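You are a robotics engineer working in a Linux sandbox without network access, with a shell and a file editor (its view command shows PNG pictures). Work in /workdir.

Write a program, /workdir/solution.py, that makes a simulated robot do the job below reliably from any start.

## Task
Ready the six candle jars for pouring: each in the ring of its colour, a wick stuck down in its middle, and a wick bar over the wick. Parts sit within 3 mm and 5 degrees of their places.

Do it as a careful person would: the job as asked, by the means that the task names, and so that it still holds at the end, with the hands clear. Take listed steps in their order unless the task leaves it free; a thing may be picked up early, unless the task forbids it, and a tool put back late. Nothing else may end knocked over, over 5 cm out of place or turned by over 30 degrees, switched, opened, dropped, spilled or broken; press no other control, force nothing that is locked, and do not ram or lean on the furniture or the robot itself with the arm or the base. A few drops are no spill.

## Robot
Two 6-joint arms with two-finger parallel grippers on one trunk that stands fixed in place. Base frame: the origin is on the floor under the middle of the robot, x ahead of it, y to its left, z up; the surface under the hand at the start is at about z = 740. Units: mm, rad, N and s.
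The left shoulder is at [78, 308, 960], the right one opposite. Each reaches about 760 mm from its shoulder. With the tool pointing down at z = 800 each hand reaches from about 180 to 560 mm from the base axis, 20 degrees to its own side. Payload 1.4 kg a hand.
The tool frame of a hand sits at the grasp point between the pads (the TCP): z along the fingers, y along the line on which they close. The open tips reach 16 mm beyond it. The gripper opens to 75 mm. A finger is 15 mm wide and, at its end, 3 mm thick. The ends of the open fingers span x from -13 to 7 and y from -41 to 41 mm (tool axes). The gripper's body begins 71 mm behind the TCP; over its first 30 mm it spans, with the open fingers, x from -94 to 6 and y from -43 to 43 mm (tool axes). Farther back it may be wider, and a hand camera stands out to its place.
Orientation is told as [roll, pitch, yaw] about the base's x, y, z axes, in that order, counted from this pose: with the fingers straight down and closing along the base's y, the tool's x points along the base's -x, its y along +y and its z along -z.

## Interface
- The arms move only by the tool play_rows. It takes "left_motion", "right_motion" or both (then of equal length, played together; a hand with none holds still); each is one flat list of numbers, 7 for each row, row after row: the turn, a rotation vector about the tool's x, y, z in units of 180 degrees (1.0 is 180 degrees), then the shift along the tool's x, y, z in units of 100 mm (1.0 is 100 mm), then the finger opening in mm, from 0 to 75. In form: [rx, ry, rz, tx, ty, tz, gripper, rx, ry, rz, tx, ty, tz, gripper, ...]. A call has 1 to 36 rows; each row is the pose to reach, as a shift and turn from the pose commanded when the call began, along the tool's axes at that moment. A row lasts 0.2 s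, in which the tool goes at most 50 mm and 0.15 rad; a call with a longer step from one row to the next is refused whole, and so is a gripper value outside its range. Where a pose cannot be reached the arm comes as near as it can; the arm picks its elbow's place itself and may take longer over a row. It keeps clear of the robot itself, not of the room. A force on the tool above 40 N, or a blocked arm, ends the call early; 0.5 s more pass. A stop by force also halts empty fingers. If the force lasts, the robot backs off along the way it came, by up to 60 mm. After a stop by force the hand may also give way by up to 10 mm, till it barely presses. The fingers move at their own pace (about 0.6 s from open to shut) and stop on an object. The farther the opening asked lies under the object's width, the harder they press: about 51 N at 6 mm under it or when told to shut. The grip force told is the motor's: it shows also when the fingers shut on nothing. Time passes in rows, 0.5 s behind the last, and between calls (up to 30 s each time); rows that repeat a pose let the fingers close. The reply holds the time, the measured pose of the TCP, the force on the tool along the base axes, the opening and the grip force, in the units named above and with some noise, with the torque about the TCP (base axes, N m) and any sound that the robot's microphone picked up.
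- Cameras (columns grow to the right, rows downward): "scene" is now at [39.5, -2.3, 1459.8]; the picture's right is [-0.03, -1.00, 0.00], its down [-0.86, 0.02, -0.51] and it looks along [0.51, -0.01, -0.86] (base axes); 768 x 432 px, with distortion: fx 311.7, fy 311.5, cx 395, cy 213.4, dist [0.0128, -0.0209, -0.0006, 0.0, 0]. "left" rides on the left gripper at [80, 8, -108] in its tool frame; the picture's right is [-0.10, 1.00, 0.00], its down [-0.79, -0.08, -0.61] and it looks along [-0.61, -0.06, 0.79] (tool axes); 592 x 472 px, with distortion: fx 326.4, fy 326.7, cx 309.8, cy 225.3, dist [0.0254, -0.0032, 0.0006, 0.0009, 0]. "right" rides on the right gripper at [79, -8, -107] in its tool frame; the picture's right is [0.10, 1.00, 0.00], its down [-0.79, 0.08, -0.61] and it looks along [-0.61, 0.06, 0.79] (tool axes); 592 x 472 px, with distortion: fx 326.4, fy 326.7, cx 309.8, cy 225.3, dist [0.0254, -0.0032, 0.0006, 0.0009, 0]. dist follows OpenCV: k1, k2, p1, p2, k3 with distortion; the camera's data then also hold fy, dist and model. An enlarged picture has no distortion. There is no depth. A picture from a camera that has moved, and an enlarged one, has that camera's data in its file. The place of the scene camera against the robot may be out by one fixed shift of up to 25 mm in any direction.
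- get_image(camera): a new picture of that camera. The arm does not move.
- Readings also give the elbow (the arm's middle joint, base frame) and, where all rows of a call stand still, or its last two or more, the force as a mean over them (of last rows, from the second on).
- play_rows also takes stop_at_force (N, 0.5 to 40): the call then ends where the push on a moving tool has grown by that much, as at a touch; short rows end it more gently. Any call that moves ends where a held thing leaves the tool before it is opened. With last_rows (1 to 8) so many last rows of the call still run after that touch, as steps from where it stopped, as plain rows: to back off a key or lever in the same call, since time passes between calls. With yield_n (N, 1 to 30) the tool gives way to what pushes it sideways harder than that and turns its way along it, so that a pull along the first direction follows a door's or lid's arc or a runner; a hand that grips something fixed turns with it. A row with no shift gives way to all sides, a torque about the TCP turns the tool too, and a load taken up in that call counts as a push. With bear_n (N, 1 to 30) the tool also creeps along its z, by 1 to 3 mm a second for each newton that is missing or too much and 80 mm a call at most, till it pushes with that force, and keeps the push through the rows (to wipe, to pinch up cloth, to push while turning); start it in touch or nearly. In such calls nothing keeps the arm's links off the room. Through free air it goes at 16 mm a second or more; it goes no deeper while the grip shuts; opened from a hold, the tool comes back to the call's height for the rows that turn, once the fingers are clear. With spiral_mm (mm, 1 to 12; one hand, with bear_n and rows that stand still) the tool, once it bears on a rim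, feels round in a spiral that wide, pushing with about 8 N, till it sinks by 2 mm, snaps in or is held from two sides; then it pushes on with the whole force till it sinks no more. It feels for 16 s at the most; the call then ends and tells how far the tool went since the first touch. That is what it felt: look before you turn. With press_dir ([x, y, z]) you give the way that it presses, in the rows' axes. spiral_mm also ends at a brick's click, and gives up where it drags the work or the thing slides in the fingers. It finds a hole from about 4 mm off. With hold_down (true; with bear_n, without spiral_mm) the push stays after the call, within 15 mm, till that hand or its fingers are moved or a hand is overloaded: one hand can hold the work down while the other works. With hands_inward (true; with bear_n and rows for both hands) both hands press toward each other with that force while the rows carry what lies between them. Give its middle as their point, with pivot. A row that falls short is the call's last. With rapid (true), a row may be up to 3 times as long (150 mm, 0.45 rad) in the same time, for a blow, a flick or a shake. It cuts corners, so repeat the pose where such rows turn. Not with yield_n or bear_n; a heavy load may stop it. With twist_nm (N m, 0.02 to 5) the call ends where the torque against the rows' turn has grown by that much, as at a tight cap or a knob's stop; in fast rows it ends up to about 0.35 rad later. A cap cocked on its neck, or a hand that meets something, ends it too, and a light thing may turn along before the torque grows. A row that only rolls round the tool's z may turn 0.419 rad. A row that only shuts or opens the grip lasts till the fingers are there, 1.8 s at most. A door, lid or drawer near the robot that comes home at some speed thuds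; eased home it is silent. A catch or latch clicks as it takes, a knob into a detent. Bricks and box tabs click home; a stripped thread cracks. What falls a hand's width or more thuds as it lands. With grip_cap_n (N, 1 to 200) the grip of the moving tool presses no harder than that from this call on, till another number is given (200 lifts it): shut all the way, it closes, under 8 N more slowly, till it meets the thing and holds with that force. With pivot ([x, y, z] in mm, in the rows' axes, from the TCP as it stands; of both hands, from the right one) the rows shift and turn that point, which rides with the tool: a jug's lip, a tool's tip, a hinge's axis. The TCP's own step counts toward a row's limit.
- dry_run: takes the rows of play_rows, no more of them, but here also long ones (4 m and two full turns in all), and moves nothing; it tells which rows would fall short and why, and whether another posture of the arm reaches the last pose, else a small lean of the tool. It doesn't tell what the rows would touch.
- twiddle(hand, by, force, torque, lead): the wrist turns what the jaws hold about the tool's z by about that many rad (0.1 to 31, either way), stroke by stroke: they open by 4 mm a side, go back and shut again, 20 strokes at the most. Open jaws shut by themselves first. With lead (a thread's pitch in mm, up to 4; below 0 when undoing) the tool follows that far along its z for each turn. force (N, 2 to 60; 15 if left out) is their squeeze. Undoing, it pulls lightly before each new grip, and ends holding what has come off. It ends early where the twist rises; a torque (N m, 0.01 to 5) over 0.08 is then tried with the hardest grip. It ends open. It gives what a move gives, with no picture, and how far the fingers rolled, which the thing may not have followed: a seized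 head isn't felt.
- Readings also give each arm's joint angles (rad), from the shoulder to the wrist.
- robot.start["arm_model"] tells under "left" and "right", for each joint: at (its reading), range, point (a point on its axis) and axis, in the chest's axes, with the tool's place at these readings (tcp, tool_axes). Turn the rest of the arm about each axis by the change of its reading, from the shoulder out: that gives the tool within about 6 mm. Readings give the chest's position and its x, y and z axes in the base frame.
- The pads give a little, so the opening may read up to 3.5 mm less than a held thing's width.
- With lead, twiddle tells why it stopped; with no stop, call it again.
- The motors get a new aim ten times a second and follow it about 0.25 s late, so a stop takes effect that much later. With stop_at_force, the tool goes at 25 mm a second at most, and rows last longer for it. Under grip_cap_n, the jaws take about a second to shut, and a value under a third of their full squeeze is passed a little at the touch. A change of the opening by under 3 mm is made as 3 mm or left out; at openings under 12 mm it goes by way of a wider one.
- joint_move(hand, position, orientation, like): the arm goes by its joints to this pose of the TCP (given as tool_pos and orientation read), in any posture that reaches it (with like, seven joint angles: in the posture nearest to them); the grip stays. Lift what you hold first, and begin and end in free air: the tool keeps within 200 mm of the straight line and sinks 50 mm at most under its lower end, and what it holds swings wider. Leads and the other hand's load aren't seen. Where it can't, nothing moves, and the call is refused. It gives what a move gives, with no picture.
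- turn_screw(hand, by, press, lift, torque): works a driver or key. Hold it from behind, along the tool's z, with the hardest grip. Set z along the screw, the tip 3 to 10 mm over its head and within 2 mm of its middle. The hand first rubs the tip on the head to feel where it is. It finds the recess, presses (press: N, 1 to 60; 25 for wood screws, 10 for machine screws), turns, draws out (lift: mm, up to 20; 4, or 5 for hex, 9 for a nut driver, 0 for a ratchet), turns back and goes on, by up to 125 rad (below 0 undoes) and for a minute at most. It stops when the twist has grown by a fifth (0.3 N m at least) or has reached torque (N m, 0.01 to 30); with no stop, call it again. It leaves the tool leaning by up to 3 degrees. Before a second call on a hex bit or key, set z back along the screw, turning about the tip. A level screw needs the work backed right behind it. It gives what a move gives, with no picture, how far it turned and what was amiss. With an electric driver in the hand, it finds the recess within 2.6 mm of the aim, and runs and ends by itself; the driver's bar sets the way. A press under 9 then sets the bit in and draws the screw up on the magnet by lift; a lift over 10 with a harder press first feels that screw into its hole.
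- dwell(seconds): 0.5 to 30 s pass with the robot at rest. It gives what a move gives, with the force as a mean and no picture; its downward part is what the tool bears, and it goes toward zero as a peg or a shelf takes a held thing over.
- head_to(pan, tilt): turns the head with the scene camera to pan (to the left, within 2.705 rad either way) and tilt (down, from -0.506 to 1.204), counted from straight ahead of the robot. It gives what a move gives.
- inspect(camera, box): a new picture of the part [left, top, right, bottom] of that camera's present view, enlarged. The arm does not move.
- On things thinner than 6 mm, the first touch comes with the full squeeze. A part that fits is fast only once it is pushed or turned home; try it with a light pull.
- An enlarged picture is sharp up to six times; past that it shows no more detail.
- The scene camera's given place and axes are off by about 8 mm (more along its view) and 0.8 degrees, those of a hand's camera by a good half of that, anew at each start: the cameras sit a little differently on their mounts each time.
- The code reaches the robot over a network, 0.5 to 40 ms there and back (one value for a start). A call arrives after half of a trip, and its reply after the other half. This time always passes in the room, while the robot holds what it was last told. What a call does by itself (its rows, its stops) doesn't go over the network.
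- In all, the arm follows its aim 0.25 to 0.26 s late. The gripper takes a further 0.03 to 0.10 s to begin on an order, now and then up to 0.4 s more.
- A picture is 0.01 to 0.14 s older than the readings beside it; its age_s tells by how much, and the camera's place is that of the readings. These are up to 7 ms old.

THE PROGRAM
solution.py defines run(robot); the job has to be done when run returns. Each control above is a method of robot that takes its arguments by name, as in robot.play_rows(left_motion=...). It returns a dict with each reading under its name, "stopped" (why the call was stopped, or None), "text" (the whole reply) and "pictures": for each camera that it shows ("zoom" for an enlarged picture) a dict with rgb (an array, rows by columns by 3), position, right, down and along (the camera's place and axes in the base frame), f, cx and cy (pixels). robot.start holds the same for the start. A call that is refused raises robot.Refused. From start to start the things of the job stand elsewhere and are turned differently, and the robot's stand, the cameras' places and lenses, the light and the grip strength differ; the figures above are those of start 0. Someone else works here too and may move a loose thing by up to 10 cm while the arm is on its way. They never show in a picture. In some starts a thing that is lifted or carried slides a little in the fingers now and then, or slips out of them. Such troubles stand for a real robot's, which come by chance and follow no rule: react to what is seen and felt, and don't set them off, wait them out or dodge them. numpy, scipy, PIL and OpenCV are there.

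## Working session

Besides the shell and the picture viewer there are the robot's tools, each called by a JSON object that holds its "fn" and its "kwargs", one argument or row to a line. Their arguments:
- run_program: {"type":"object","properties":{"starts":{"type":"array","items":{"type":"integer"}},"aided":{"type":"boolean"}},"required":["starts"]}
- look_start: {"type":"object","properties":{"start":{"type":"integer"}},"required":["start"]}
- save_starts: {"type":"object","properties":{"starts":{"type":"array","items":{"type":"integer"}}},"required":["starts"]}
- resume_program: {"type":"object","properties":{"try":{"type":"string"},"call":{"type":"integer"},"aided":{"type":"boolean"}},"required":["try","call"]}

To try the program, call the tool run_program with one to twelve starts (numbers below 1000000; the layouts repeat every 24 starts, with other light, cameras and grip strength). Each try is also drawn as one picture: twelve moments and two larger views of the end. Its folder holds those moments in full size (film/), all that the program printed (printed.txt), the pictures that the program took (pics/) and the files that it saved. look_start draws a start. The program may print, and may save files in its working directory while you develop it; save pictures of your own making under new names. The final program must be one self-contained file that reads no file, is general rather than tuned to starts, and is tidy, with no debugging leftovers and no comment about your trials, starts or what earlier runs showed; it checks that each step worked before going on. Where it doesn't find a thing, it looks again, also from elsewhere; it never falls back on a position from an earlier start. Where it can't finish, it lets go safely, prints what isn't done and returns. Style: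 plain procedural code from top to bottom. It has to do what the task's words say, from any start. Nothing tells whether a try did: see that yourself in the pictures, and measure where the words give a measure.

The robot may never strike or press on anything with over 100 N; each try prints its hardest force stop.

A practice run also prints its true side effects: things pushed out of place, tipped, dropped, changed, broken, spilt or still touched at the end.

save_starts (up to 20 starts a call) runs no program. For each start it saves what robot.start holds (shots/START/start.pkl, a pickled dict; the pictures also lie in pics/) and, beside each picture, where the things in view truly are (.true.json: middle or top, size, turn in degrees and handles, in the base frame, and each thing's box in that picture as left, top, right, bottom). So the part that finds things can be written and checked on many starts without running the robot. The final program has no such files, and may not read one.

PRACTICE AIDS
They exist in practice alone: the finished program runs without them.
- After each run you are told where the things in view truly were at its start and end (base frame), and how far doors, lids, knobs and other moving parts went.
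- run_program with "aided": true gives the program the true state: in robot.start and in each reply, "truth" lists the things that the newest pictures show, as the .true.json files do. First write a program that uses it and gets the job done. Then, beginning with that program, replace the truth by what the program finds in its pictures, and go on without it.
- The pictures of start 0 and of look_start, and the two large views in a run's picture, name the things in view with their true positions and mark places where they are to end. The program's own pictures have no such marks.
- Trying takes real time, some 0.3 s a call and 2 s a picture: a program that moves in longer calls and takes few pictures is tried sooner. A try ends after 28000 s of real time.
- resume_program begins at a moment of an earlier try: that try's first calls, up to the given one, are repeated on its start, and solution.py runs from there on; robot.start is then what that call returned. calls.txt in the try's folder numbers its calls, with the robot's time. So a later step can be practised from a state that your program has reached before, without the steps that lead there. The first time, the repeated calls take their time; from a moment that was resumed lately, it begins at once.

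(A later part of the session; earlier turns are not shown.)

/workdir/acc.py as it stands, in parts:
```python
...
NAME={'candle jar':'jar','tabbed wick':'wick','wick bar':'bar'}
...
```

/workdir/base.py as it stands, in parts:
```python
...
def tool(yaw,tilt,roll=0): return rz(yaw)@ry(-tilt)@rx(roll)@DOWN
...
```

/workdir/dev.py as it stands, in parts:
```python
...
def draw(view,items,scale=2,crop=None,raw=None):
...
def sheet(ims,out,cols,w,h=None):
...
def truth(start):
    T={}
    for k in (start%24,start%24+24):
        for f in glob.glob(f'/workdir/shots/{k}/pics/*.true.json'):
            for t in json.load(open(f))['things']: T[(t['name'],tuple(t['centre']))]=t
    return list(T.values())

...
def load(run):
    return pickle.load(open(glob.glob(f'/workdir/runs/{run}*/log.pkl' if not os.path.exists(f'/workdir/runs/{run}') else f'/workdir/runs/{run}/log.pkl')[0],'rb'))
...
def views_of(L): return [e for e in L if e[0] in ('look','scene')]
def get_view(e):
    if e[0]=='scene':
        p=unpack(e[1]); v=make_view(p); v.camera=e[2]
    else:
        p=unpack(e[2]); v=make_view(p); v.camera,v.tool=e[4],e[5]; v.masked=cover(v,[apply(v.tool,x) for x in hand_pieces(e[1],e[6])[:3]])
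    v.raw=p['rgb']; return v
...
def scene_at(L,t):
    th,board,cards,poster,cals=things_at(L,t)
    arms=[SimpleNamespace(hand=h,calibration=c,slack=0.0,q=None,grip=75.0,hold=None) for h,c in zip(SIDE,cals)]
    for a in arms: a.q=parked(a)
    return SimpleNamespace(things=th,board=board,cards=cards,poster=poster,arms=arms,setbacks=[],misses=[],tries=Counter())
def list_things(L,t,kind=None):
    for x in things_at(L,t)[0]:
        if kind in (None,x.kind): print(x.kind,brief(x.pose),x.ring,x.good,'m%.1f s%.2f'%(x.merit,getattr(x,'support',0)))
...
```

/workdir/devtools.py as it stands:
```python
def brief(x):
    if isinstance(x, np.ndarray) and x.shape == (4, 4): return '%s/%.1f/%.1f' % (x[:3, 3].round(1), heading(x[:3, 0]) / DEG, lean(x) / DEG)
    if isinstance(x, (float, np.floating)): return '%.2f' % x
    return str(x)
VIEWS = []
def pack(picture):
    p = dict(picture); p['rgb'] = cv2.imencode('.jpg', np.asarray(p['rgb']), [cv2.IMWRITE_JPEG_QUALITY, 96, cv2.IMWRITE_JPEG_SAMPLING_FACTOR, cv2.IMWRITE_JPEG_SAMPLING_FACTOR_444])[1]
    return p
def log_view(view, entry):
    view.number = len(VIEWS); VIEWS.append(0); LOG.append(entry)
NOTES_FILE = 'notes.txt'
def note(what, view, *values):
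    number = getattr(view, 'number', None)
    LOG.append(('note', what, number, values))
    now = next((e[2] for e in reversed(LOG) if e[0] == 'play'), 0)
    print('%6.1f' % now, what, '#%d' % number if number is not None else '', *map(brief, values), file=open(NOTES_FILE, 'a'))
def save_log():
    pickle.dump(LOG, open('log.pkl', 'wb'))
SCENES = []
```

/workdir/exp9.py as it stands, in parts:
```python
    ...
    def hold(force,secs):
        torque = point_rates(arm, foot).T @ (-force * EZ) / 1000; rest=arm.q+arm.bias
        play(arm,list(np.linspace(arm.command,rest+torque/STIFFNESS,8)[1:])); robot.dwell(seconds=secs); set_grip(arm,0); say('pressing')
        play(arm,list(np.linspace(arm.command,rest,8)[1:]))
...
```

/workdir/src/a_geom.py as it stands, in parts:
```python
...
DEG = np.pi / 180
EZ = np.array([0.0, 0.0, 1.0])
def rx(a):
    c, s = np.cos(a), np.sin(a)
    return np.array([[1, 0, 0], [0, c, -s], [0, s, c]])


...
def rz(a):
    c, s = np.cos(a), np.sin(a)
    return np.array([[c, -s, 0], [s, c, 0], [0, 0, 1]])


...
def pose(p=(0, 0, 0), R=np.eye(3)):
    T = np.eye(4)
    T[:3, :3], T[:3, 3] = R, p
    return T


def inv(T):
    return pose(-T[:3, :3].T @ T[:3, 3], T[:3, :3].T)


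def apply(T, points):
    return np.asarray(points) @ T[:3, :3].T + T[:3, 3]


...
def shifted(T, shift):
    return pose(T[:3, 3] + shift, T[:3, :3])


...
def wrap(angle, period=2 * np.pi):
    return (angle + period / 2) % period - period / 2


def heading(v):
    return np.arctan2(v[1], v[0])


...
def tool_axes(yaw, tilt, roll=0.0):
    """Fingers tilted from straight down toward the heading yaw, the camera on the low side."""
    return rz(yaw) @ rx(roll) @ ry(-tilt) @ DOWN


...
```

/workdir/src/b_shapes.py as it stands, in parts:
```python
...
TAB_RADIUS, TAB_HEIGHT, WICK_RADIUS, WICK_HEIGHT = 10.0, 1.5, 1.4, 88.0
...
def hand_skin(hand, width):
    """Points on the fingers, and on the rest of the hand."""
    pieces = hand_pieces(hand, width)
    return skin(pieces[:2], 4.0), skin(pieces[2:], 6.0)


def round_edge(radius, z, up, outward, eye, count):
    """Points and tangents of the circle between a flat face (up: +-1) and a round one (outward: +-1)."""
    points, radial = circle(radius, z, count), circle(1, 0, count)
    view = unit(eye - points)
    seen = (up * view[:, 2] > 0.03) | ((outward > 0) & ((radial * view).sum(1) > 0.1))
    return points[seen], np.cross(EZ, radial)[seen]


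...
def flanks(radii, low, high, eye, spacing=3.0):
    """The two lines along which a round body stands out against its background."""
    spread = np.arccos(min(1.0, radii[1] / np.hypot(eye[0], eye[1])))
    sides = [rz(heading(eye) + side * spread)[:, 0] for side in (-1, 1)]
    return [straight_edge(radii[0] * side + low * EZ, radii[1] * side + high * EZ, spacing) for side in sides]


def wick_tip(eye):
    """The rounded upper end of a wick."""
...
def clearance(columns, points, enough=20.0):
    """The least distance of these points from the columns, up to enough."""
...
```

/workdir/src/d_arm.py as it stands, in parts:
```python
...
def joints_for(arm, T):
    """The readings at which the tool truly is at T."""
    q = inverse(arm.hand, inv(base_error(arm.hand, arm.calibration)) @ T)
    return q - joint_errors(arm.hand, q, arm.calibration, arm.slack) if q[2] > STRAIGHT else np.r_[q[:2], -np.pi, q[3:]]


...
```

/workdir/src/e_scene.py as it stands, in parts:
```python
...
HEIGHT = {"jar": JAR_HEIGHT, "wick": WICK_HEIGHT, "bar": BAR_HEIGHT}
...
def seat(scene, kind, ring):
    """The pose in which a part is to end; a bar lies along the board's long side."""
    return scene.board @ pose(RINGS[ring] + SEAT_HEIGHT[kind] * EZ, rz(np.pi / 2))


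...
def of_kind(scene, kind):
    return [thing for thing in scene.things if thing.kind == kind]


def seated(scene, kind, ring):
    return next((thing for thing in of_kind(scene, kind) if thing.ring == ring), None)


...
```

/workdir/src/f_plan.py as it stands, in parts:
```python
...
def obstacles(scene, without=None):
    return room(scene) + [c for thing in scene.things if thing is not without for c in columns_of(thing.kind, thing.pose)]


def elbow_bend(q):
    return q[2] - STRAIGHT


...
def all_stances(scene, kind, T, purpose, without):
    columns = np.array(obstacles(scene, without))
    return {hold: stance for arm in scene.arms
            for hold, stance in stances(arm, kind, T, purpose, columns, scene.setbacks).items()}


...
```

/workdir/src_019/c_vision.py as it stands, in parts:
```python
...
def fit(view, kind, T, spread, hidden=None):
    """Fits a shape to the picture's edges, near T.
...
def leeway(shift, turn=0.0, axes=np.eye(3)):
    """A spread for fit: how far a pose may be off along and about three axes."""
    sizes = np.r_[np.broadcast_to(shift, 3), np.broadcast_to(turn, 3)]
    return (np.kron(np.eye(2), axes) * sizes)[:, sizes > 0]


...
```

```bash
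cd /workdir && awk '$1>=746 && $1<=790' runs/020_start4/notes.txt | grep -v " board " | grep -v "measure #.* jar\|seat #[0-9]* jar" | cut -c1-200 | head -30; python3 -c "
from dev import *
L=load('020_start4')
list_things(L,1e9,'bar')
s=scene_at(L,1e9); print(s.board[:3,3], s.poster)
for r in range(6):
    t=seated(s,'bar',r)
    P=all_stances(s,'bar',seat(s,'bar',r),'place',t)
    print(r,[(h[0][0],round(h[1]/DEG),h[2],round(v.cost)) for h,v in P.items()])
    if t: print('  pick',[(h[0][0],round(h[1]/DEG),h[2],round(v.cost)) for h,v in all_stances(s,'bar',t.pose,'pick',t).items()])
for t in of_kind(s,'bar'):
    if t.ring is None: print('loose',[(h[0][0],round(h[1]/DEG),h[2],round(v.cost)) for h,v in all_stances(s,'bar',t.pose,'pick',t).items()])
"
```

```text
 746.6 seat #142 wick end [626.   13.5 758.3]/89.2/0.0 [626.6  12.5 758.3]/89.2/0.0 0.77 31 0
 746.6 measure #142 wick 0 None [ 0.26 -0.77  0.  ] 0.00 0.00
 746.6 seat #142 bar [626.   13.5 808.3]/89.2/0.0 [625.7  13.4 807.7]/88.3/1.1 0.94 109 0
 746.6 measure #142 bar 0 None [-0.57  0.16 -0.57] -0.89 1.11
 746.6 seat #142 wick [625.1 -78.5 758.3]/89.2/0.0 [624.6 -78.1 758.3]/89.2/0.0 0.87 39 1
 746.6 measure #142 wick 1 None [-0.78  0.7   0.  ] 0.00 0.00
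 746.6 seat #142 wick [ 624.3 -170.   758. ]/89.2/0.0 [ 623.8 -170.   758. ]/89.2/0.0 0.87 39 2
 746.6 measure #142 wick 2 None [-0.31  0.14  0.  ] 0.00 0.00
 746.6 seat #142 wick [534.6  13.9 758.4]/89.2/0.0 [534.7  12.7 758.4]/89.2/0.0 0.88 41 3
 746.6 measure #142 wick 3 None [-0.23 -1.28  0.  ] 0.00 0.00
 746.6 seat #142 wick [533.6 -77.4 757.9]/89.2/0.0 [533.6 -77.5 757.9]/89.2/0.0 0.83 42 4
 746.6 measure #142 wick 4 None [-0.28  0.14  0.  ] 0.00 0.00
 746.6 seat #142 wick [ 532.2 -169.2  757.9]/89.2/0.0 [ 532.  -169.3  757.9]/89.2/0.0 0.87 45 5
 746.6 measure #142 wick 5 None [-0.45 -0.06  0.  ] 0.00 0.00
 746.6 SURVEY  [0, 0, 5] 106 s
 746.6 MOVE  bar [ 556.3 -491.   740. ]/153.4/0.0 1 right 34.79 [ 545.6 -485.6  759.5]/153.4/129.0 [622.3 -90.6 827.2]/-78.7/128.3
 755.1 pick #145 bar [ 556.3 -491.   740. ]/153.4/0.0 [ 556.7 -492.6  739.2]/153.4/0.0 0.94
 759.9 reached  [ 1.26 -0.58  0.68]
 761.0 grip  bar [ 8.39  0.11 20.98] 16.00
 768.8 held #146 bar [606.  -80.5 848.9]/89.0/9.7 [606.  -80.5 848.9]/89.0/9.7 0.00 0
 768.8 held #146 bar [606.  -80.5 848.9]/89.0/9.7 [606.2 -81.5 848.6]/88.6/9.6 0.79 33
 768.8 seat #146 wick [626.1 -78.6 757.7]/89.2/0.0 [625.2 -80.  757.7]/89.2/0.0 0.61 33 1
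 768.8 measure #146 wick 1 None [-1.18 -0.98  0.  ] 0.00 0.00
 773.0 aimed  0.38 [0.21 0.27 0.03]
 774.1 sunk  [-0.68 -0.48 -4.37] 9.65
 775.4 held #147 bar [629.5 -79.  825.4]/89.0/10.9 [630.  -78.8 825.5]/89.0/10.9 0.46 37
 775.4 held #147 bar [629.5 -79.  825.4]/89.0/10.9 [630.  -77.8 825.4]/89.0/10.8 0.50 38
 777.5 aimed  1.05 [ 2.68  0.97 14.87]
 779.1 sunk  [-2.13 -0.08 -1.38] 9.12
 781.9 seat #148 bar [626.1 -78.2 808.2]/89.2/0.0 [623.  -78.  808.2]/88.9/0.1 0.91 86 1
bar [625.6  13.1 807.7]/88.5/0.1 0 True m9.0 s0.91
bar [622.5 -78.1 808. ]/88.9/0.1 1 False m8.7 s0.90
bar [533.7  14.3 807.9]/89.3/0.3 3 True m5.8 s0.74
bar [533.  -77.3 808. ]/89.1/0.1 4 True m6.7 s0.79
bar [ 531.6 -169.2  807.8]/89.2/0.2 5 True m5.3 s0.70
bar [ 728.5 -508.5  740. ]/15.1/0.0 None None m7.3 s0.82
[579.86 -77.98 760.  ] [[np.float64(887.0927728994213), np.float64(-184.25499140057823), np.float64(0.008620476112136455), 100, np.float64(220.63884087844647), 0.0, 0.0, 1100.0]]
0 [('l', 62, 4, 20), ('l', 56, 4, 23), ('l', 62, 12, 18), ('l', 56, 12, 21), ('l', 62, 20, 18), ('l', 51, 20, 26), ('l', 56, 20, 21)]
  pick []
1 [('l', 62, 4, 40), ('l', 62, 12, 28), ('l', 62, 20, 30), ('r', 62, 4, 26), ('r', 56, 4, 27), ('r', 62, 12, 25), ('r', 51, 12, 31), ('r', 56, 12, 26), ('r', 56, 20, 27), ('r', 62, 20, 29)]
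  pick []
2 []
3 [('l', 25, 4, 5), ('l', 33, 4, 4), ('l', 40, 4, 5), ('l', 46, 4, 6), ('l', 51, 4, 7), ('l', 56, 4, 8), ('l', 62, 4, 10), ('l', 15, 4, 9), ('l', 25, 12, 7), ('l', 33, 12, 5), ('l', 40, 12, 6), ('l', 46, 12, 6), ('l', 51, 12, 7), ('l', 56, 12, 8), ('l', 62, 12, 10), ('l', 15, 12, 11), ('l', 46, 20, 10), ('l', 51, 20, 10), ('l', 56, 20, 10), ('l', 62, 20, 10), ('r', 40, 4, 7), ('r', 46, 4, 7), ('r', 51, 4, 20), ('r', 33, 4, 11), ('r', 40, 12, 7), ('r', 46, 12, 11), ('r', 51, 12, 20), ('r', 33, 12, 10), ('r', 25, 12, 18), ('r', 40, 20, 14)]
  pick [('l', 40, 4, 9), ('l', 46, 4, 10), ('l', 51, 4, 10), ('l', 56, 4, 11), ('l', 62, 4, 11), ('l', 46, 12, 11), ('l', 51, 12, 11), ('l', 56, 12, 12), ('l', 62, 12, 12), ('l', 56, 20, 14), ('l', 62, 20, 14), ('r', 40, 4, 13), ('r', 46, 4, 10), ('r', 51, 4, 23), ('r', 46, 12, 15), ('r', 51, 12, 24)]
4 [('l', 40, 4, 7), ('l', 46, 4, 7), ('l', 51, 4, 11), ('l', 56, 4, 14), ('l', 62, 4, 19), ('l', 33, 4, 11), ('l', 40, 12, 7), ('l', 46, 12, 6), ('l', 51, 12, 7), ('l', 56, 12, 8), ('l', 62, 12, 11), ('l', 33, 12, 10), ('l', 25, 12, 18), ('l', 46, 20, 9), ('l', 51, 20, 9), ('l', 56, 20, 9), ('l', 62, 20, 15), ('r', 25, 4, 5), ('r', 33, 4, 5), ('r', 40, 4, 6), ('r', 46, 4, 7), ('r', 51, 4, 12), ('r', 56, 4, 15), ('r', 62, 4, 20), ('r', 15, 4, 8), ('r', 5, 4, 16), ('r', 25, 12, 7), ('r', 33, 12, 6), ('r', 40, 12, 6), ('r', 46, 12, 7), ('r', 51, 12, 8), ('r', 56, 12, 9), ('r', 62, 12, 12), ('r', 46, 20, 10), ('r', 51, 20, 10), ('r', 56, 20, 11), ('r', 62, 20, 15)]
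  pick [('l', 40, 4, 13), ('l', 46, 4, 9), ('l', 51, 4, 13), ('l', 56, 4, 15), ('l', 62, 4, 20), ('l', 46, 12, 11), ('l', 51, 12, 11), ('l', 56, 12, 11), ('l', 62, 12, 13), ('l', 51, 20, 13), ('l', 56, 20, 13), ('l', 62, 20, 19), ('r', 33, 4, 9), ('r', 40, 4, 9), ('r', 46, 4, 10), ('r', 51, 4, 14), ('r', 56, 4, 17), ('r', 62, 4, 21), ('r', 46, 12, 11), ('r', 51, 12, 12), ('r', 56, 12, 12), ('r', 62, 12, 14), ('r', 56, 20, 15), ('r', 62, 20, 19)]
5 [('l', 51, 4, 31), ('l', 46, 12, 26), ('r', 15, 4, 3), ('r', 25, 4, 3), ('r', 33, 4, 4), ('r', 40, 4, 5), ('r', 46, 4, 7), ('r', 51, 4, 8), ('r', 56, 4, 9), ('r', 62, 4, 10), ('r', 5, 4, 4), ('r', 15, 12, 7), ('r', 25, 12, 6), ('r', 33, 12, 6), ('r', 40, 12, 6), ('r', 46, 12, 7), ('r', 51, 12, 8), ('r', 56, 12, 9), ('r', 62, 12, 10), ('r', 46, 20, 10), ('r', 51, 20, 10), ('r', 56, 20, 11), ('r', 62, 20, 11)]
  pick [('r', 33, 4, 9), ('r', 40, 4, 10), ('r', 46, 4, 10), ('r', 51, 4, 11), ('r', 56, 4, 12), ('r', 62, 4, 12), ('r', 46, 12, 12), ('r', 51, 12, 12), ('r', 56, 12, 13), ('r', 62, 12, 13), ('r', 51, 20, 15), ('r', 56, 20, 15), ('r', 62, 20, 16)]
loose [('r', 56, 20, 36)]
```

```bash
cd /workdir && cat > t20.py <<'EOF'
from dev import *
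L=load('020_start4')
s=scene_at(L,1e9); arm=s.arms[1]; T=seat(s,'bar',2); cols=np.array(obstacles(s))
print(arm.calibration[:3],arm.calibration[3:11]/DEG)
for offset in (4,12):
  for yaw in (90,-90):
   for roll in (10,14):
    for tilt in (5,15,25,33,46,56):
        y=heading(T[:3,0]) if yaw>0 else heading(T[:3,0])-np.pi
        part=pose(T[:3,3],rz(y)@rx(np.copysign(roll,wrap(0.2-y))*DEG)); tool=part@pose([-offset,0,19.5],tool_axes(0,tilt*DEG))
        q=joints_for(arm,tool); qa=joints_for(arm,shifted(tool,44*EZ))
        body=clearance(cols,apply(tool,hand_skin(arm.hand,27.0)[1])); f=[clearance(cols,apply(tool,hand_skin(arm.hand,w)[0]),10) for w in (27.0,17.0)]
        if offset==4: print(offset,yaw,roll,tilt,'bend %.0f %.0f'%(elbow_bend(q)/DEG,elbow_bend(qa)/DEG),'q4 %.0f q5 %.0f'%(q[4]/DEG,q[5]/DEG),'body %.1f fing %.1f %.1f'%(body,*f))
EOF
python3 t20.py
```

```text
[ -0.37 -11.09  -0.19] [-0.02 -0.29 -0.71 -0.06 -0.36 -1.24 -0.77 -2.84]
4 90 10 5 bend -104 -104 q4 2 q5 72 body 20.0 fing 4.4 2.7
4 90 10 15 bend -104 -104 q4 12 q5 75 body 20.0 fing 4.5 1.3
4 90 10 25 bend 11 -104 q4 23 q5 80 body 20.0 fing 4.8 1.7
4 90 10 33 bend 20 -104 q4 32 q5 82 body 20.0 fing 5.0 1.6
4 90 10 46 bend 25 13 q4 46 q5 85 body 20.0 fing 5.4 1.8
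4 90 10 56 bend 26 16 q4 56 q5 87 body 20.0 fing 5.6 1.7
4 90 14 5 bend -104 -104 q4 0 q5 72 body 20.0 fing 3.1 0.6
4 90 14 15 bend 24 4 q4 12 q5 77 body 20.0 fing 3.4 0.2
4 90 14 25 bend 32 22 q4 22 q5 80 body 20.0 fing 3.9 0.0
4 90 14 33 bend 36 28 q4 31 q5 82 body 20.0 fing 3.9 0.1
4 90 14 46 bend 39 32 q4 45 q5 85 body 20.0 fing 3.9 0.0
4 90 14 56 bend 38 33 q4 56 q5 87 body 20.0 fing 4.0 0.0
4 -90 10 5 bend -104 -104 q4 -7 q5 -103 body 20.0 fing 4.5 2.6
4 -90 10 15 bend -104 -104 q4 -17 q5 -107 body 20.0 fing 4.5 1.4
4 -90 10 25 bend -104 -104 q4 -27 q5 -111 body 20.0 fing 4.8 1.8
4 -90 10 33 bend -104 -104 q4 -34 q5 -115 body 20.0 fing 5.1 1.5
4 -90 10 46 bend -104 -104 q4 -45 q5 -125 body 16.5 fing 5.5 1.9
4 -90 10 56 bend -104 -104 q4 -52 q5 -135 body 0.0 fing 5.6 1.7
4 -90 14 5 bend 23 -104 q4 -7 q5 -100 body 20.0 fing 3.2 0.9
4 -90 14 15 bend -104 -104 q4 -18 q5 -107 body 20.0 fing 3.5 0.2
4 -90 14 25 bend -104 -104 q4 -28 q5 -111 body 20.0 fing 4.0 0.2
4 -90 14 33 bend -104 -104 q4 -35 q5 -116 body 20.0 fing 3.8 0.1
4 -90 14 46 bend -104 -104 q4 -46 q5 -126 body 15.9 fing 4.0 0.0
4 -90 14 56 bend -104 -104 q4 -53 q5 -137 body 0.0 fing 3.9 0.0
```

```bash
cd /workdir && sed -i 's/for offset in (4,12):/for offset in (12,20,26):/; s/for yaw in (90,-90):/for yaw in (90,):/; s/if offset==4: print/print/; s/for tilt in (5,15,25,33,46,56)/for tilt in (33,46,56,62,70)/' t20.py && python3 t20.py; python3 - <<'EOF'
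import sys; sys.path.insert(0,'/workdir')
from dev import *
for k in range(24):
    T=truth(k); b=[t for t in T if 'board' in t['name'] or 'tray' in t['name']]
    if k==0: print(set(t['name'] for t in T))
    print(k,[(t['centre'],t.get('yaw')) for t in b][:1],end=' ')
EOF
```

```text
[ -0.37 -11.09  -0.19] [-0.02 -0.29 -0.71 -0.06 -0.36 -1.24 -0.77 -2.84]
12 90 10 33 bend 21 -104 q4 32 q5 83 body 20.0 fing 2.5 1.6
12 90 10 46 bend 25 13 q4 46 q5 86 body 20.0 fing 3.4 1.5
12 90 10 56 bend 24 14 q4 57 q5 89 body 20.0 fing 4.2 2.5
12 90 10 62 bend 22 12 q4 63 q5 91 body 20.0 fing 4.7 3.2
12 90 10 70 bend 13 -104 q4 71 q5 94 body 20.0 fing 5.0 3.5
12 90 14 33 bend 37 28 q4 31 q5 83 body 20.0 fing 1.3 0.0
12 90 14 46 bend 39 32 q4 46 q5 86 body 20.0 fing 2.4 0.0
12 90 14 56 bend 37 32 q4 57 q5 89 body 20.0 fing 3.0 0.9
12 90 14 62 bend 35 30 q4 63 q5 91 body 20.0 fing 3.2 1.5
12 90 14 70 bend 29 25 q4 71 q5 94 body 20.0 fing 3.5 1.8
20 90 10 33 bend 21 -104 q4 32 q5 84 body 20.0 fing 0.0 2.2
20 90 10 46 bend 25 12 q4 46 q5 87 body 20.0 fing 1.0 3.3
20 90 10 56 bend 23 12 q4 57 q5 90 body 20.0 fing 2.3 4.4
20 90 10 62 bend 19 6 q4 63 q5 92 body 20.0 fing 3.1 5.1
20 90 10 70 bend 4 -104 q4 71 q5 97 body 20.0 fing 3.8 5.8
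20 90 14 33 bend 37 29 q4 32 q5 84 body 20.0 fing 0.0 1.8
20 90 14 46 bend 38 32 q4 46 q5 87 body 20.0 fing 0.8 2.3
20 90 14 56 bend 36 31 q4 57 q5 90 body 20.0 fing 1.3 3.4
20 90 14 62 bend 34 28 q4 63 q5 92 body 20.0 fing 1.7 4.1
20 90 14 70 bend 26 21 q4 72 q5 97 body 20.0 fing 2.4 4.6
26 90 10 33 bend 22 -104 q4 32 q5 84 body 20.0 fing 0.0 0.0
26 90 10 46 bend 24 11 q4 46 q5 88 body 20.0 fing 0.0 0.6
26 90 10 56 bend 22 9 q4 57 q5 91 body 20.0 fing 0.7 2.1
26 90 10 62 bend 17 -104 q4 63 q5 94 body 20.0 fing 1.5 3.2
26 90 10 70 bend -104 -104 q4 70 q5 96 body 20.0 fing 2.7 4.6
26 90 14 33 bend 37 29 q4 32 q5 84 body 20.0 fing 0.0 0.0
26 90 14 46 bend 38 31 q4 46 q5 88 body 20.0 fing 0.0 0.0
26 90 14 56 bend 36 30 q4 57 q5 91 body 20.0 fing 0.0 1.3
26 90 14 62 bend 32 27 q4 63 q5 94 body 20.0 fing 0.2 2.4
26 90 14 70 bend 24 18 q4 72 q5 99 body 20.0 fing 1.4 3.6
{'tabbed wick', 'wick bar', 'candle jar'}
0 [] 1 [] 2 [] 3 [] 4 [] 5 [] 6 [] 7 [] 8 [] 9 [] 10 [] 11 [] 12 [] 13 [] 14 [] 15 [] 16 [] 17 [] 18 [] 19 [] 20 [] 21 [] 22 [] 23 [] 
```

```bash
cd /workdir && cat t18.py; python3 t18.py wick 020 | cut -c1-220; python3 acc.py 020
```

```text
from acc import *
kind=sys.argv[1]
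for run in sorted(x.split('/')[1] for a in sys.argv[2:] for x in glob.glob('runs/%s_*/log.pkl'%a)):
    L=load(run); F=final(L); M=measures(L); last={}; cur=None
    for e in L:
        if e[0]!='note': continue
        if e[1]=='MOVE': cur=last[e[3][0],e[3][2]]=dict(mv=e[3])
        elif cur is not None and e[1] in('sunk','aimed','eased'): cur[e[1]]=e[3]
    for (k,r),c in last.items():
        if k==kind and (k,r) in F and 'sunk' in c and M[k,r]['hand']:
            T=c['mv'][6]; m=M[k,r]; sc=np.median(m['scene'],0) if m['scene'] else np.zeros(5)
            f=lambda a:' '.join('%4.1f'%x for x in a)
            print(run[4:],r,c['mv'][3][0],'t%2d r%2d'%(180-lean(T)/DEG,np.arcsin(abs(T[2,1]))/DEG),'sunk',f(c['sunk'][0]),'|true',f(F[k,r][:2]-F['jar',r][:2]*.5),'%d %d'%tuple(F[k,r][3:]),'|hand',f(m['hand'][0]-np.r_[F['jar',r][:2]*.5,0,0,0]),'|scene',f(sc-np.r_[F['jar',r][:2]*.5,0,0,0]))
start2 0 l t25 r 0 sunk  0.1  0.1  0.9 |true -1.5 -0.1 0 0 |hand -1.1  0.2  0.0  0.0  0.0 |scene -1.5  0.4  0.0  0.0  0.0
start2 1 l t33 r 0 sunk -0.6 -0.7  0.6 |true -1.5 -0.6 0 1 |hand -1.6 -0.8  0.0  0.0  0.0 |scene -0.1 -0.0  0.0  0.0  0.0
start2 2 l t40 r 0 sunk  0.6 -0.9  0.2 |true -1.0 -0.1 0 0 |hand  0.5 -1.1  0.0  0.0  0.0 |scene  0.0 -0.6  0.0  0.0  0.0
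start2 3 l t33 r 0 sunk  0.6 -0.3 -0.4 |true  0.5 -1.1 0 0 |hand -0.9 -0.0  0.0  0.0  0.0 |scene -0.8  0.3  0.0  0.0  0.0
start20 0 r t40 r 0 sunk  0.7 -0.0  1.2 |true  0.3  0.1 0 1 |hand  1.8  0.7  0.0  0.0  0.0 |scene  0.7 -0.1  0.0  0.0  0.0
start20 1 r t33 r 0 sunk  0.2 -0.1  0.3 |true -1.7  0.1 0 0 |hand -1.1 -0.2  0.0  0.0  0.0 |scene -0.0 -0.6  0.0  0.0  0.0
start20 2 r t25 r 0 sunk -0.1 -0.6 -0.0 |true -5.2 -11.9 0 38 |hand  0.1 -0.4  0.0  0.0  0.0 |scene -0.6 -0.6  0.0  0.0  0.0
start20 3 r t25 r 0 sunk  0.6  0.3  0.3 |true -0.7  0.6 0 0 |hand -0.9  0.3  0.0  0.0  0.0 |scene  1.8  0.4  0.0  0.0  0.0
start20 5 r t 5 r 0 sunk -0.0 -0.1  0.3 |true -0.2  0.1 0 0 |hand  0.4 -0.0  0.0  0.0  0.0 |scene  0.2 -0.4  0.0  0.0  0.0
start25 0 l t46 r 0 sunk -0.1 -1.0 -0.1 |true -1.9 -0.5 0 0 |hand -1.4  0.0  0.0  0.0  0.0 |scene  0.0  0.4  0.0  0.0  0.0
start25 1 r t33 r 0 sunk -0.4  0.5 -0.4 |true -1.9  0.0 0 0 |hand -0.7 -0.2  0.0  0.0  0.0 |scene  0.2 -0.5  0.0  0.0  0.0
start25 2 r t25 r 0 sunk  0.6  0.6  2.9 |true -1.9 -1.0 0 0 |hand  0.0  0.2  0.0  0.0  0.0 |scene -0.7 -0.7  0.0  0.0  0.0
start25 3 r t33 r 0 sunk  0.8  0.7 -0.5 |true -0.4 -0.5 0 0 |hand -0.3 -0.9  0.0  0.0  0.0 |scene  2.0 -0.1  0.0  0.0  0.0
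start25 4 r t25 r 0 sunk  0.2  0.6 -0.4 |true -0.9  0.0 0 0 |hand  1.0  1.0  0.0  0.0  0.0 |scene  2.1 -0.3  0.0  0.0  0.0
start27 0 l t33 r 0 sunk  0.5 -0.5  0.7 |true -0.6  0.1 0 0 |hand -0.8  0.1  0.0  0.0  0.0 |scene -1.0  0.3  0.0  0.0  0.0
start27 1 r t40 r 0 sunk  0.8  0.4  0.3 |true -1.1 -0.9 0 0 |hand -0.4 -0.5  0.0  0.0  0.0 |scene -0.5 -0.7  0.0  0.0  0.0
start27 2 r t25 r 0 sunk  0.5  0.5  0.0 |true -1.1  0.1 0 0 |hand -0.7 -0.3  0.0  0.0  0.0 |scene -0.8 -0.5  0.0  0.0  0.0
start27 4 r t25 r 0 sunk  0.6  1.0  0.0 |true -1.1  0.1 0 0 |hand  0.8  1.1  0.0  0.0  0.0 |scene  0.1 -0.1  0.0  0.0  0.0
start27 5 r t15 r 0 sunk  0.5  0.5 -0.8 |true -0.1 -0.9 0 0 |hand  0.0 -0.5  0.0  0.0  0.0 |scene -0.3 -0.9  0.0  0.0  0.0
start4 0 l t40 r 0 sunk  0.6 -0.8  0.6 |true  0.6 -1.0 0 0 |hand  0.4 -0.7  0.0  0.0  0.0 |scene  0.6 -0.7  0.0  0.0  0.0
start4 1 r t40 r 0 sunk  0.4  0.4  0.6 |true -0.9  0.0 0 0 |hand -1.9  0.3  0.0  0.0  0.0 |scene -0.9  0.7  0.0  0.0  0.0
start4 2 r t40 r 0 sunk  0.7  0.8  0.4 |true -0.9  0.5 0 0 |hand -0.9 -0.3  0.0  0.0  0.0 |scene -0.4 -0.4  0.0  0.0  0.0
start4 4 r t25 r 0 sunk  1.0  0.6  1.4 |true -0.9  0.0 0 0 |hand -1.5  0.4  0.0  0.0  0.0 |scene -0.4  0.1  0.0  0.0  0.0
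start4 5 r t15 r 0 sunk  0.8 -0.4  0.0 |true  0.1  0.0 0 0 |hand -0.0  0.1  0.0  0.0  0.0 |scene -0.5 -0.1  0.0  0.0  0.0
start6 0 l t46 r 0 sunk  0.2 -0.7  0.1 |true  0.0 -0.1 0 0 |hand -0.2 -1.1  0.0  0.0  0.0 |scene -0.4 -1.0  0.0  0.0  0.0
start6 1 r t40 r 0 sunk  0.6  0.3  0.1 |true  1.5 -0.1 0 0 |hand -0.2 -0.4  0.0  0.0  0.0 |scene  1.4  0.4  0.0  0.0  0.0
start6 2 r t33 r 0 sunk  1.0  0.3  0.8 |true  0.0 -0.1 0 0 |hand -0.1 -0.7  0.0  0.0  0.0 |scene -0.2 -0.7  0.0  0.0  0.0
start6 4 r t25 r 0 sunk  0.7 -0.1 -0.6 |true -2.0 -1.1 0 0 |hand  0.9 -0.2  0.0  0.0  0.0 |scene  1.1 -1.6  0.0  0.0  0.0
020_start2  jar n6 abs1.3 rel0.0 z0 turn0 tilt0 | wick n4 abs2.0 rel2.0 z0 turn0 tilt1 | bar n4 abs1.2 rel2.2 z2 turn1 tilt6 |
020_start20  jar n6 abs1.3 rel0.0 z0 turn0 tilt0 | wick n5 abs13.0 rel13.0 z3 turn0 tilt38 | bar n3 abs3.4 rel2.2 z0 turn1 tilt0 |
020_start25  jar n6 abs1.3 rel0.0 z0 turn0 tilt0 | wick n5 abs2.1 rel2.2 z0 turn0 tilt0 | bar n5 abs1.2 rel2.2 z0 turn1 tilt0 |
020_start27  jar n6 abs0.8 rel0.0 z0 turn0 tilt0 | wick n5 abs1.4 rel1.4 z0 turn0 tilt0 | bar n5 abs1.8 rel1.4 z0 turn1 tilt0 |
020_start4  jar n6 abs1.0 rel0.0 z0 turn0 tilt0 | wick n5 abs1.3 rel1.4 z0 turn0 tilt0 | bar n5 abs2.8 rel3.0 z0 turn1 tilt0 |
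020_start6  jar n5 abs1.3 rel0.0 z0 turn0 tilt0 | wick n4 abs2.3 rel2.2 z0 turn0 tilt0 |
('bar', 'hand') 22 mean [-0.1   0.45] sd [0.61 0.64] max [1.74 1.9  2.03]
('bar', 'scene') 22 mean [0.25 0.25] sd [0.65 0.47] max [1.62 1.65 1.74]
('bar', 'true') 22 mean [-0.55 -0.33] sd [1.07 0.65] max [1.84 2.83 3.44]
('jar', 'hand') 35 mean [-0.07  0.08] sd [0.51 0.44] max [0.95 1.06 1.74]
('jar', 'scene') 35 mean [-0.26 -0.05] sd [0.38 0.32] max [0.92 0.97 1.11]
('jar', 'true') 35 mean [-0.  0.] sd [0.58 0.46] max [1.3  1.3  1.34]
('wick', 'hand') 28 mean [0.56 0.51] sd [1.36 2.2 ] max [ 2.3   3.07 12.66]
('wick', 'late') 21 mean [0.7  0.07] sd [1.16 0.47] max [2.78 2.78 3.47]
('wick', 'scene') 26 mean [0.93 0.43] sd [1.36 2.24] max [ 3.03  3.13 12.17]
('wick', 'true') 28 mean [-0.85 -0.64] sd [1.24 2.21] max [ 2.09  2.33 12.98]
```

```bash
cd /workdir && cat > t21.py <<'EOF'
from acc import *
rows={}
def near(tr,name,p,r=12):
    c=[t for t in tr if NAME[t['name']]==name]
    if not c: return None
    t=min(c,key=lambda t:np.linalg.norm(np.array(t['centre'])-p))
    return np.array(t['centre'],float) if np.linalg.norm(t['centre']-p)<r+25 else None
for run in sorted(x.split('/')[1] for a in sys.argv[1:] for x in glob.glob('runs/%s_*/log.pkl'%a)):
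    L=load(run); V=views_of(L); N={}
    for e in L:
        if e[0]=='note' and e[2] is not None: N.setdefault(e[2],[]).append(e)
    for i,v in enumerate(V):
        if v[0]!='look' or not v[7] or i not in N: continue
        held=[e[3] for e in N[i] if e[1]=='held']; jar=[e[3] for e in N[i] if e[1]=='seat' and e[3][0]=='jar']
        seats=[e[3] for e in N[i] if e[1]=='seat' and e[3][0]!='jar']
        if not jar or jar[0][3]<.5: continue
        J=apply(jar[0][2],[0,0,60]); tj=near(v[7],'jar',J-[0,0,30])
        if tj is None: continue
        R=rz(-heading(v[4][:3,2]))
        def add(key,kind,T):
            c=apply(T,[0,0,HEIGHT[kind]/2]); tc=near(v[7],kind,c-(J-[0,0,30])+tj,-15)
            if tc is None: return
            d=(c-(J-[0,0,30]))-(tc-tj); rows.setdefault(key,[]).append(np.r_[R@d,R@(tc-tj)]); rows.setdefault((run,)+key,[]).append(np.r_[R@d,R@(tc-tj)])
        if held:
            h=held[-1] if held[-1][3]>held[0][3]+.07 else held[0]
            if h[3]>.45: add((h[0],'held',len(held),'hi' if h[2][2,3]>835 else 'lo'),h[0],h[2])
        for s in seats[:1]:
            if s[3]>.45: add((s[0],'with bar in hand' if held else 'check'),s[0].split()[0],s[2])
for k in sorted(rows,key=str):
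    a=np.array(rows[k])
    if not k[0][0].isdigit() or k[1:3]==('wick','held') and k[3]==1: print(k,len(a),'err (along,left,up) mean',a[:,:3].mean(0),'sd',a[:,:3].std(0),'| true rel',a[:,3:].mean(0),a[:,3:].std(0))
EOF
python3 t21.py 020
```

```text
('020_start2', 'wick', 'held', 1, 'lo') 4 err (along,left,up) mean [ 1.42 -0.    0.32] sd [0.31 0.42 0.53] | true rel [-0.63 -0.22 28.25] [0.7  0.56 0.83]
('020_start20', 'wick', 'held', 1, 'lo') 9 err (along,left,up) mean [0.58 0.2  0.53] sd [0.79 0.2  0.57] | true rel [-0.43  0.34 28.67] [1.73 0.7  1.83]
('020_start25', 'wick', 'held', 1, 'lo') 6 err (along,left,up) mean [ 1.34 -0.03 -0.34] sd [0.58 0.32 0.44] | true rel [-1.28 -0.11 29.5 ] [1.53 0.58 1.5 ]
('020_start27', 'wick', 'held', 1, 'lo') 7 err (along,left,up) mean [ 1.71  0.16 -0.06] sd [0.6  0.34 0.43] | true rel [-0.99 -0.34 29.  ] [0.72 0.63 1.6 ]
('020_start4', 'wick', 'held', 1, 'lo') 7 err (along,left,up) mean [ 1.76 -0.3  -0.08] sd [1.15 0.49 0.6 ] | true rel [-1.59 -0.44 28.86] [1.36 0.85 2.17]
('020_start6', 'wick', 'held', 1, 'lo') 6 err (along,left,up) mean [ 2.13 -0.36 -0.2 ] sd [1.13 0.29 0.64] | true rel [-2.65  1.12 28.17] [1.7  0.82 1.34]
('bar', 'check') 25 err (along,left,up) mean [ 0.14 -0.11 -0.14] sd [0.7  0.42 0.31] | true rel [ 0.11  0.53 33.16] [0.82 1.14 0.54]
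('bar', 'held', 2, 'hi') 29 err (along,left,up) mean [ 0.38 -0.13 -0.01] sd [1.08 0.37 0.63] | true rel [ 0.49 11.86 76.41] [ 2.39 15.49  2.59]
('bar', 'held', 2, 'lo') 25 err (along,left,up) mean [-0.11 -0.12 -0.35] sd [1.05 0.41 0.98] | true rel [ 0.24  0.17 43.04] [1.32 1.41 3.34]
('wick end', 'check') 3 err (along,left,up) mean [1.18 0.14 0.  ] sd [1.92 0.72 0.  ] | true rel [ 0.04  0.   20.  ] [0.03 0.82 0.  ]
('wick', 'check') 44 err (along,left,up) mean [ 0.99 -0.01  0.  ] sd [1.57 0.36 0.  ] | true rel [-0.88 -0.14 20.  ] [1.2  0.84 0.  ]
('wick', 'held', 1, 'lo') 39 err (along,left,up) mean [ 1.44 -0.04  0.05] sd [0.99 0.41 0.63] | true rel [-1.23  0.07 28.77] [1.58 0.88 1.72]
('wick', 'held', 2, 'lo') 41 err (along,left,up) mean [ 1.23 -0.08  0.16] sd [0.93 0.42 0.58] | true rel [-0.94 -0.2  85.15] [2.57 1.92 3.11]
('wick', 'with bar in hand') 28 err (along,left,up) mean [-0.06 -0.12  0.  ] sd [1.22 0.37 0.  ] | true rel [-0.18  0.42 20.  ] [0.77 1.05 0.  ]
```

```bash
cd /workdir && python3 -c "
from dev import *
L=load('020_start4')
V=views_of(L); ims=[]
for i in (89,91,100,102):
    v=get_view(V[i]); items=[(e[3][0],e[3][2]) for e in L if e[0]=='note' and e[2]==i and e[1] in('held','seat')]
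    if i in(89,100): items=[items[0],items[-1]]
    ims.append((draw(v,items,5,12,raw=v.raw)[::-1,::-1],str(i)))
sheet(ims,'v/a.png',4,480,800)
"
```

```text
(no output)
```

View /workdir/v/a.png

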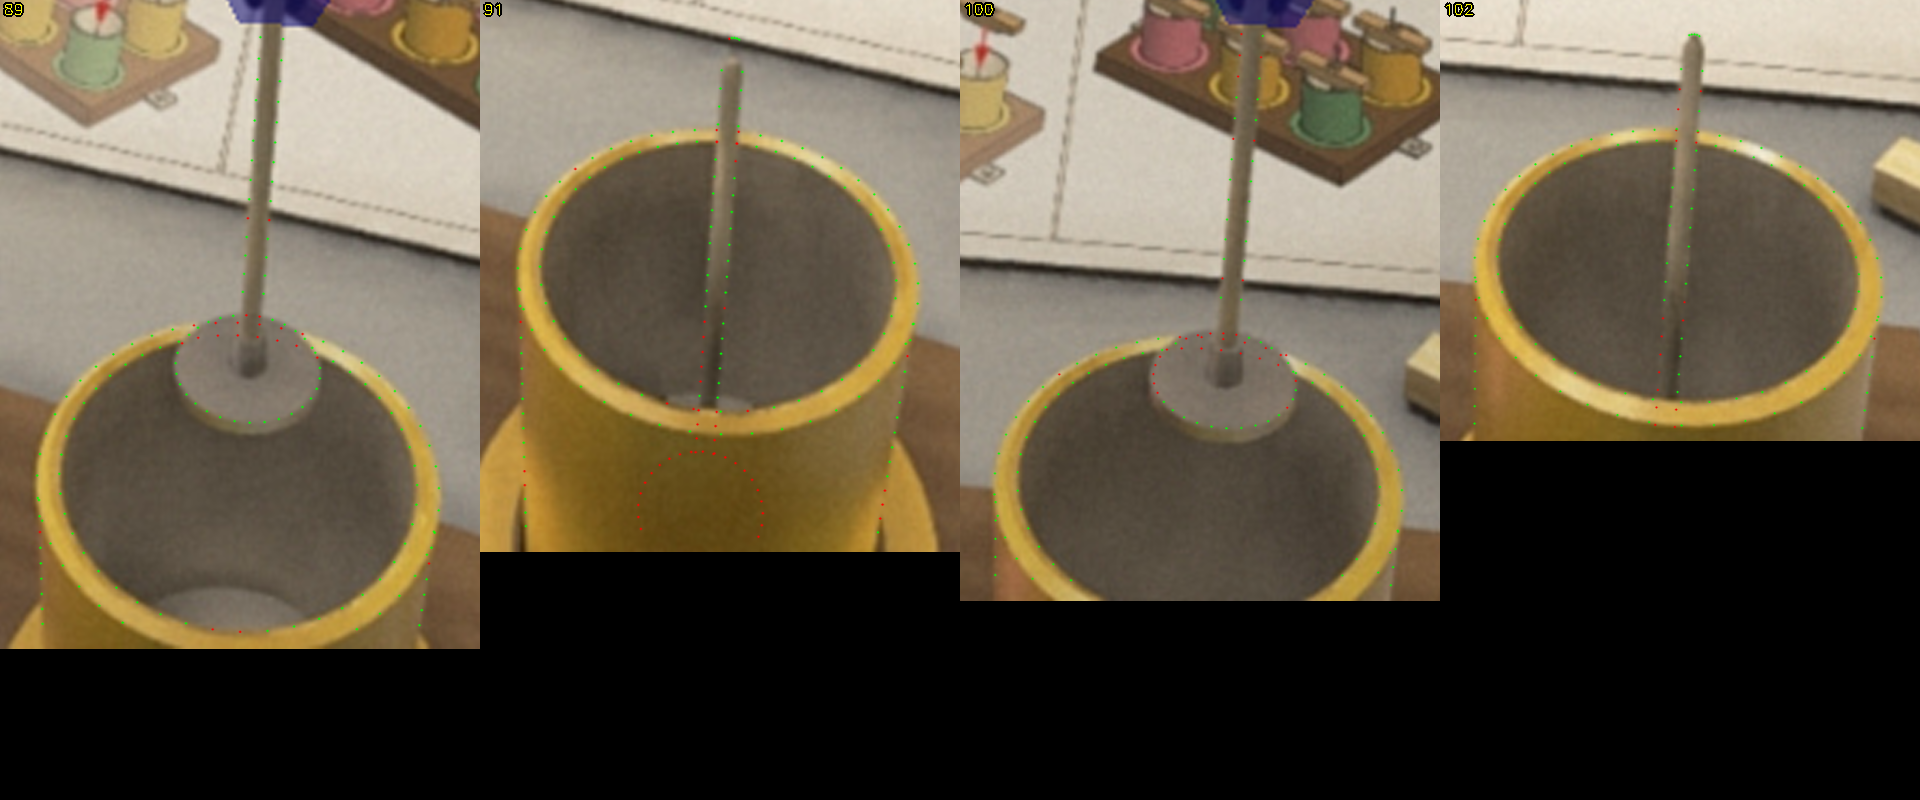

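```bash
cd /workdir && cp -r src src_020 && cat > t22.py <<'EOF'
from acc import *
def near(tr,name,p,r=12):
    c=[t for t in tr if NAME[t['name']]==name]
    if not c: return None
    t=min(c,key=lambda t:np.linalg.norm(np.array(t['centre'])-p))
    return np.array(t['centre'],float) if np.linalg.norm(t['centre']-p)<r+25 else None
cases=[]
for run in sorted(x.split('/')[1] for x in glob.glob('runs/020_*/log.pkl')):
    L=load(run); V=views_of(L); N={}
    for e in L:
        if e[0]=='note' and e[2] is not None: N.setdefault(e[2],[]).append(e)
    for i,v in enumerate(V):
        if v[0]!='look' or not v[7] or i not in N: continue
        held=[e[3] for e in N[i] if e[1]=='held']; jar=[e[3] for e in N[i] if e[1]=='seat' and e[3][0]=='jar']
        seats=[e[3] for e in N[i] if e[1]=='seat' and e[3][0]=='wick']
        if not jar or jar[0][3]<.5: continue
        J=apply(jar[0][2],[0,0,60])-[0,0,30]; tj=near(v[7],'jar',J)
        if tj is None: continue
        if len(held)==2 and held[0][0]=='wick': what,T0,T1='held',held[0][1],held[0][2]
        elif seats: what,T0,T1='side' if held else 'check',seats[0][1],seats[0][2]
        else: continue
        tc=near(v[7],'wick',apply(T1,[0,0,44])-J+tj,-15)
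        if tc is not None: cases.append((run,i,what,v[:7],T0,T1,jar[0][2],tc-tj+J))
pickle.dump(cases,open('v/wickcases.pkl','wb')); print(Counter(c[2] for c in cases))
EOF
python3 t22.py
cat > t23.py <<'EOF'
from dev import *
import dev
cases=pickle.load(open('v/wickcases.pkl','rb'))
old=dev.outline
def make(th,R):
    def outline(kind,eye):
        if kind!='wick': return old(kind,eye)
        edges=[round_edge(R,th,1,1,eye,32),round_edge(R,0,-1,1,eye,32)]+flanks((WICK_RADIUS,WICK_RADIUS),10,WICK_HEIGHT-2,eye)+[wick_tip(eye)]
        return np.vstack([e[0] for e in edges]),np.vstack([e[1] for e in edges])
    return outline
V=[(c,get_view(c[3])) for c in cases if c[2]=='held']
for th,R in ((0,0),(1.5,10),(2,10),(2.5,10),(3,10),(2,9.8),(2,10.2),(2.5,10.2)):
    dev.outline=make(th,R) if th else old; out=[]
    for c,view in V:
        T=c[4]; Ry=rz(-heading(view.camera[:3,2])); hold=inv(view.tool)@T
        swing=np.r_[np.cross(view.tool[:3,1],view.tool[:3,:3]@hold[:3,3]),view.tool[:3,1]]; r=[]
        for slip in (1,4):
            f=fit(view,'wick',T,np.c_[leeway((slip,1.2,slip),(0.7*DEG,0,0.7*DEG),view.tool[:3,:3]),swing*1.2*slip*DEG])
            r+=[*(Ry@(apply(f.pose,[0,0,44])-c[7]))[[0,2]],(Ry@f.pose[:3,2])[0]/DEG,f.support]
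        out.append(r)
    out=np.array(out); print(th,R,'med',np.median(out,0),'sd',out.std(0))
EOF
python3 t23.py
```

```text
Counter({'check': 44, 'held': 41, 'side': 28})
0 0 med [ 1.17  0.27 -0.47  0.88 -0.13  1.32 -0.45  0.88] sd [0.92 0.57 0.81 0.05 0.53 0.42 0.74 0.04]
1.5 10 med [ 0.98 -0.08 -0.28  0.84  0.07  0.25 -0.8   0.84] sd [1.12 0.55 0.89 0.05 0.8  0.41 0.91 0.05]
2 10 med [ 0.76 -0.35 -0.07  0.81  0.22 -0.18 -0.7   0.82] sd [1.09 0.55 0.87 0.05 0.59 0.48 0.79 0.06]
2.5 10 med [ 0.7  -0.59  0.14  0.78  0.47 -0.93 -0.74  0.79] sd [1.   0.54 0.82 0.07 1.   0.87 0.89 0.06]
3 10 med [ 0.43 -0.73  0.33  0.72  0.16 -1.05 -0.6   0.74] sd [1.04 0.53 0.82 0.04 1.57 1.   1.44 0.04]
2 9.8 med [ 0.57 -0.16 -0.2   0.8  -1.55  1.23 -0.96  0.81] sd [1.24 0.59 0.93 0.06 0.95 0.6  1.14 0.06]
2 10.2 med [ 1.33 -0.66  0.04  0.81  1.92 -1.88 -0.5   0.81] sd [0.86 0.54 0.77 0.06 0.6  0.46 0.78 0.06]
2.5 10.2 med [ 1.12 -0.83  0.26  0.76  2.28 -2.44 -0.48  0.79] sd [0.9  0.54 0.77 0.07 0.92 0.58 0.9  0.06]
```

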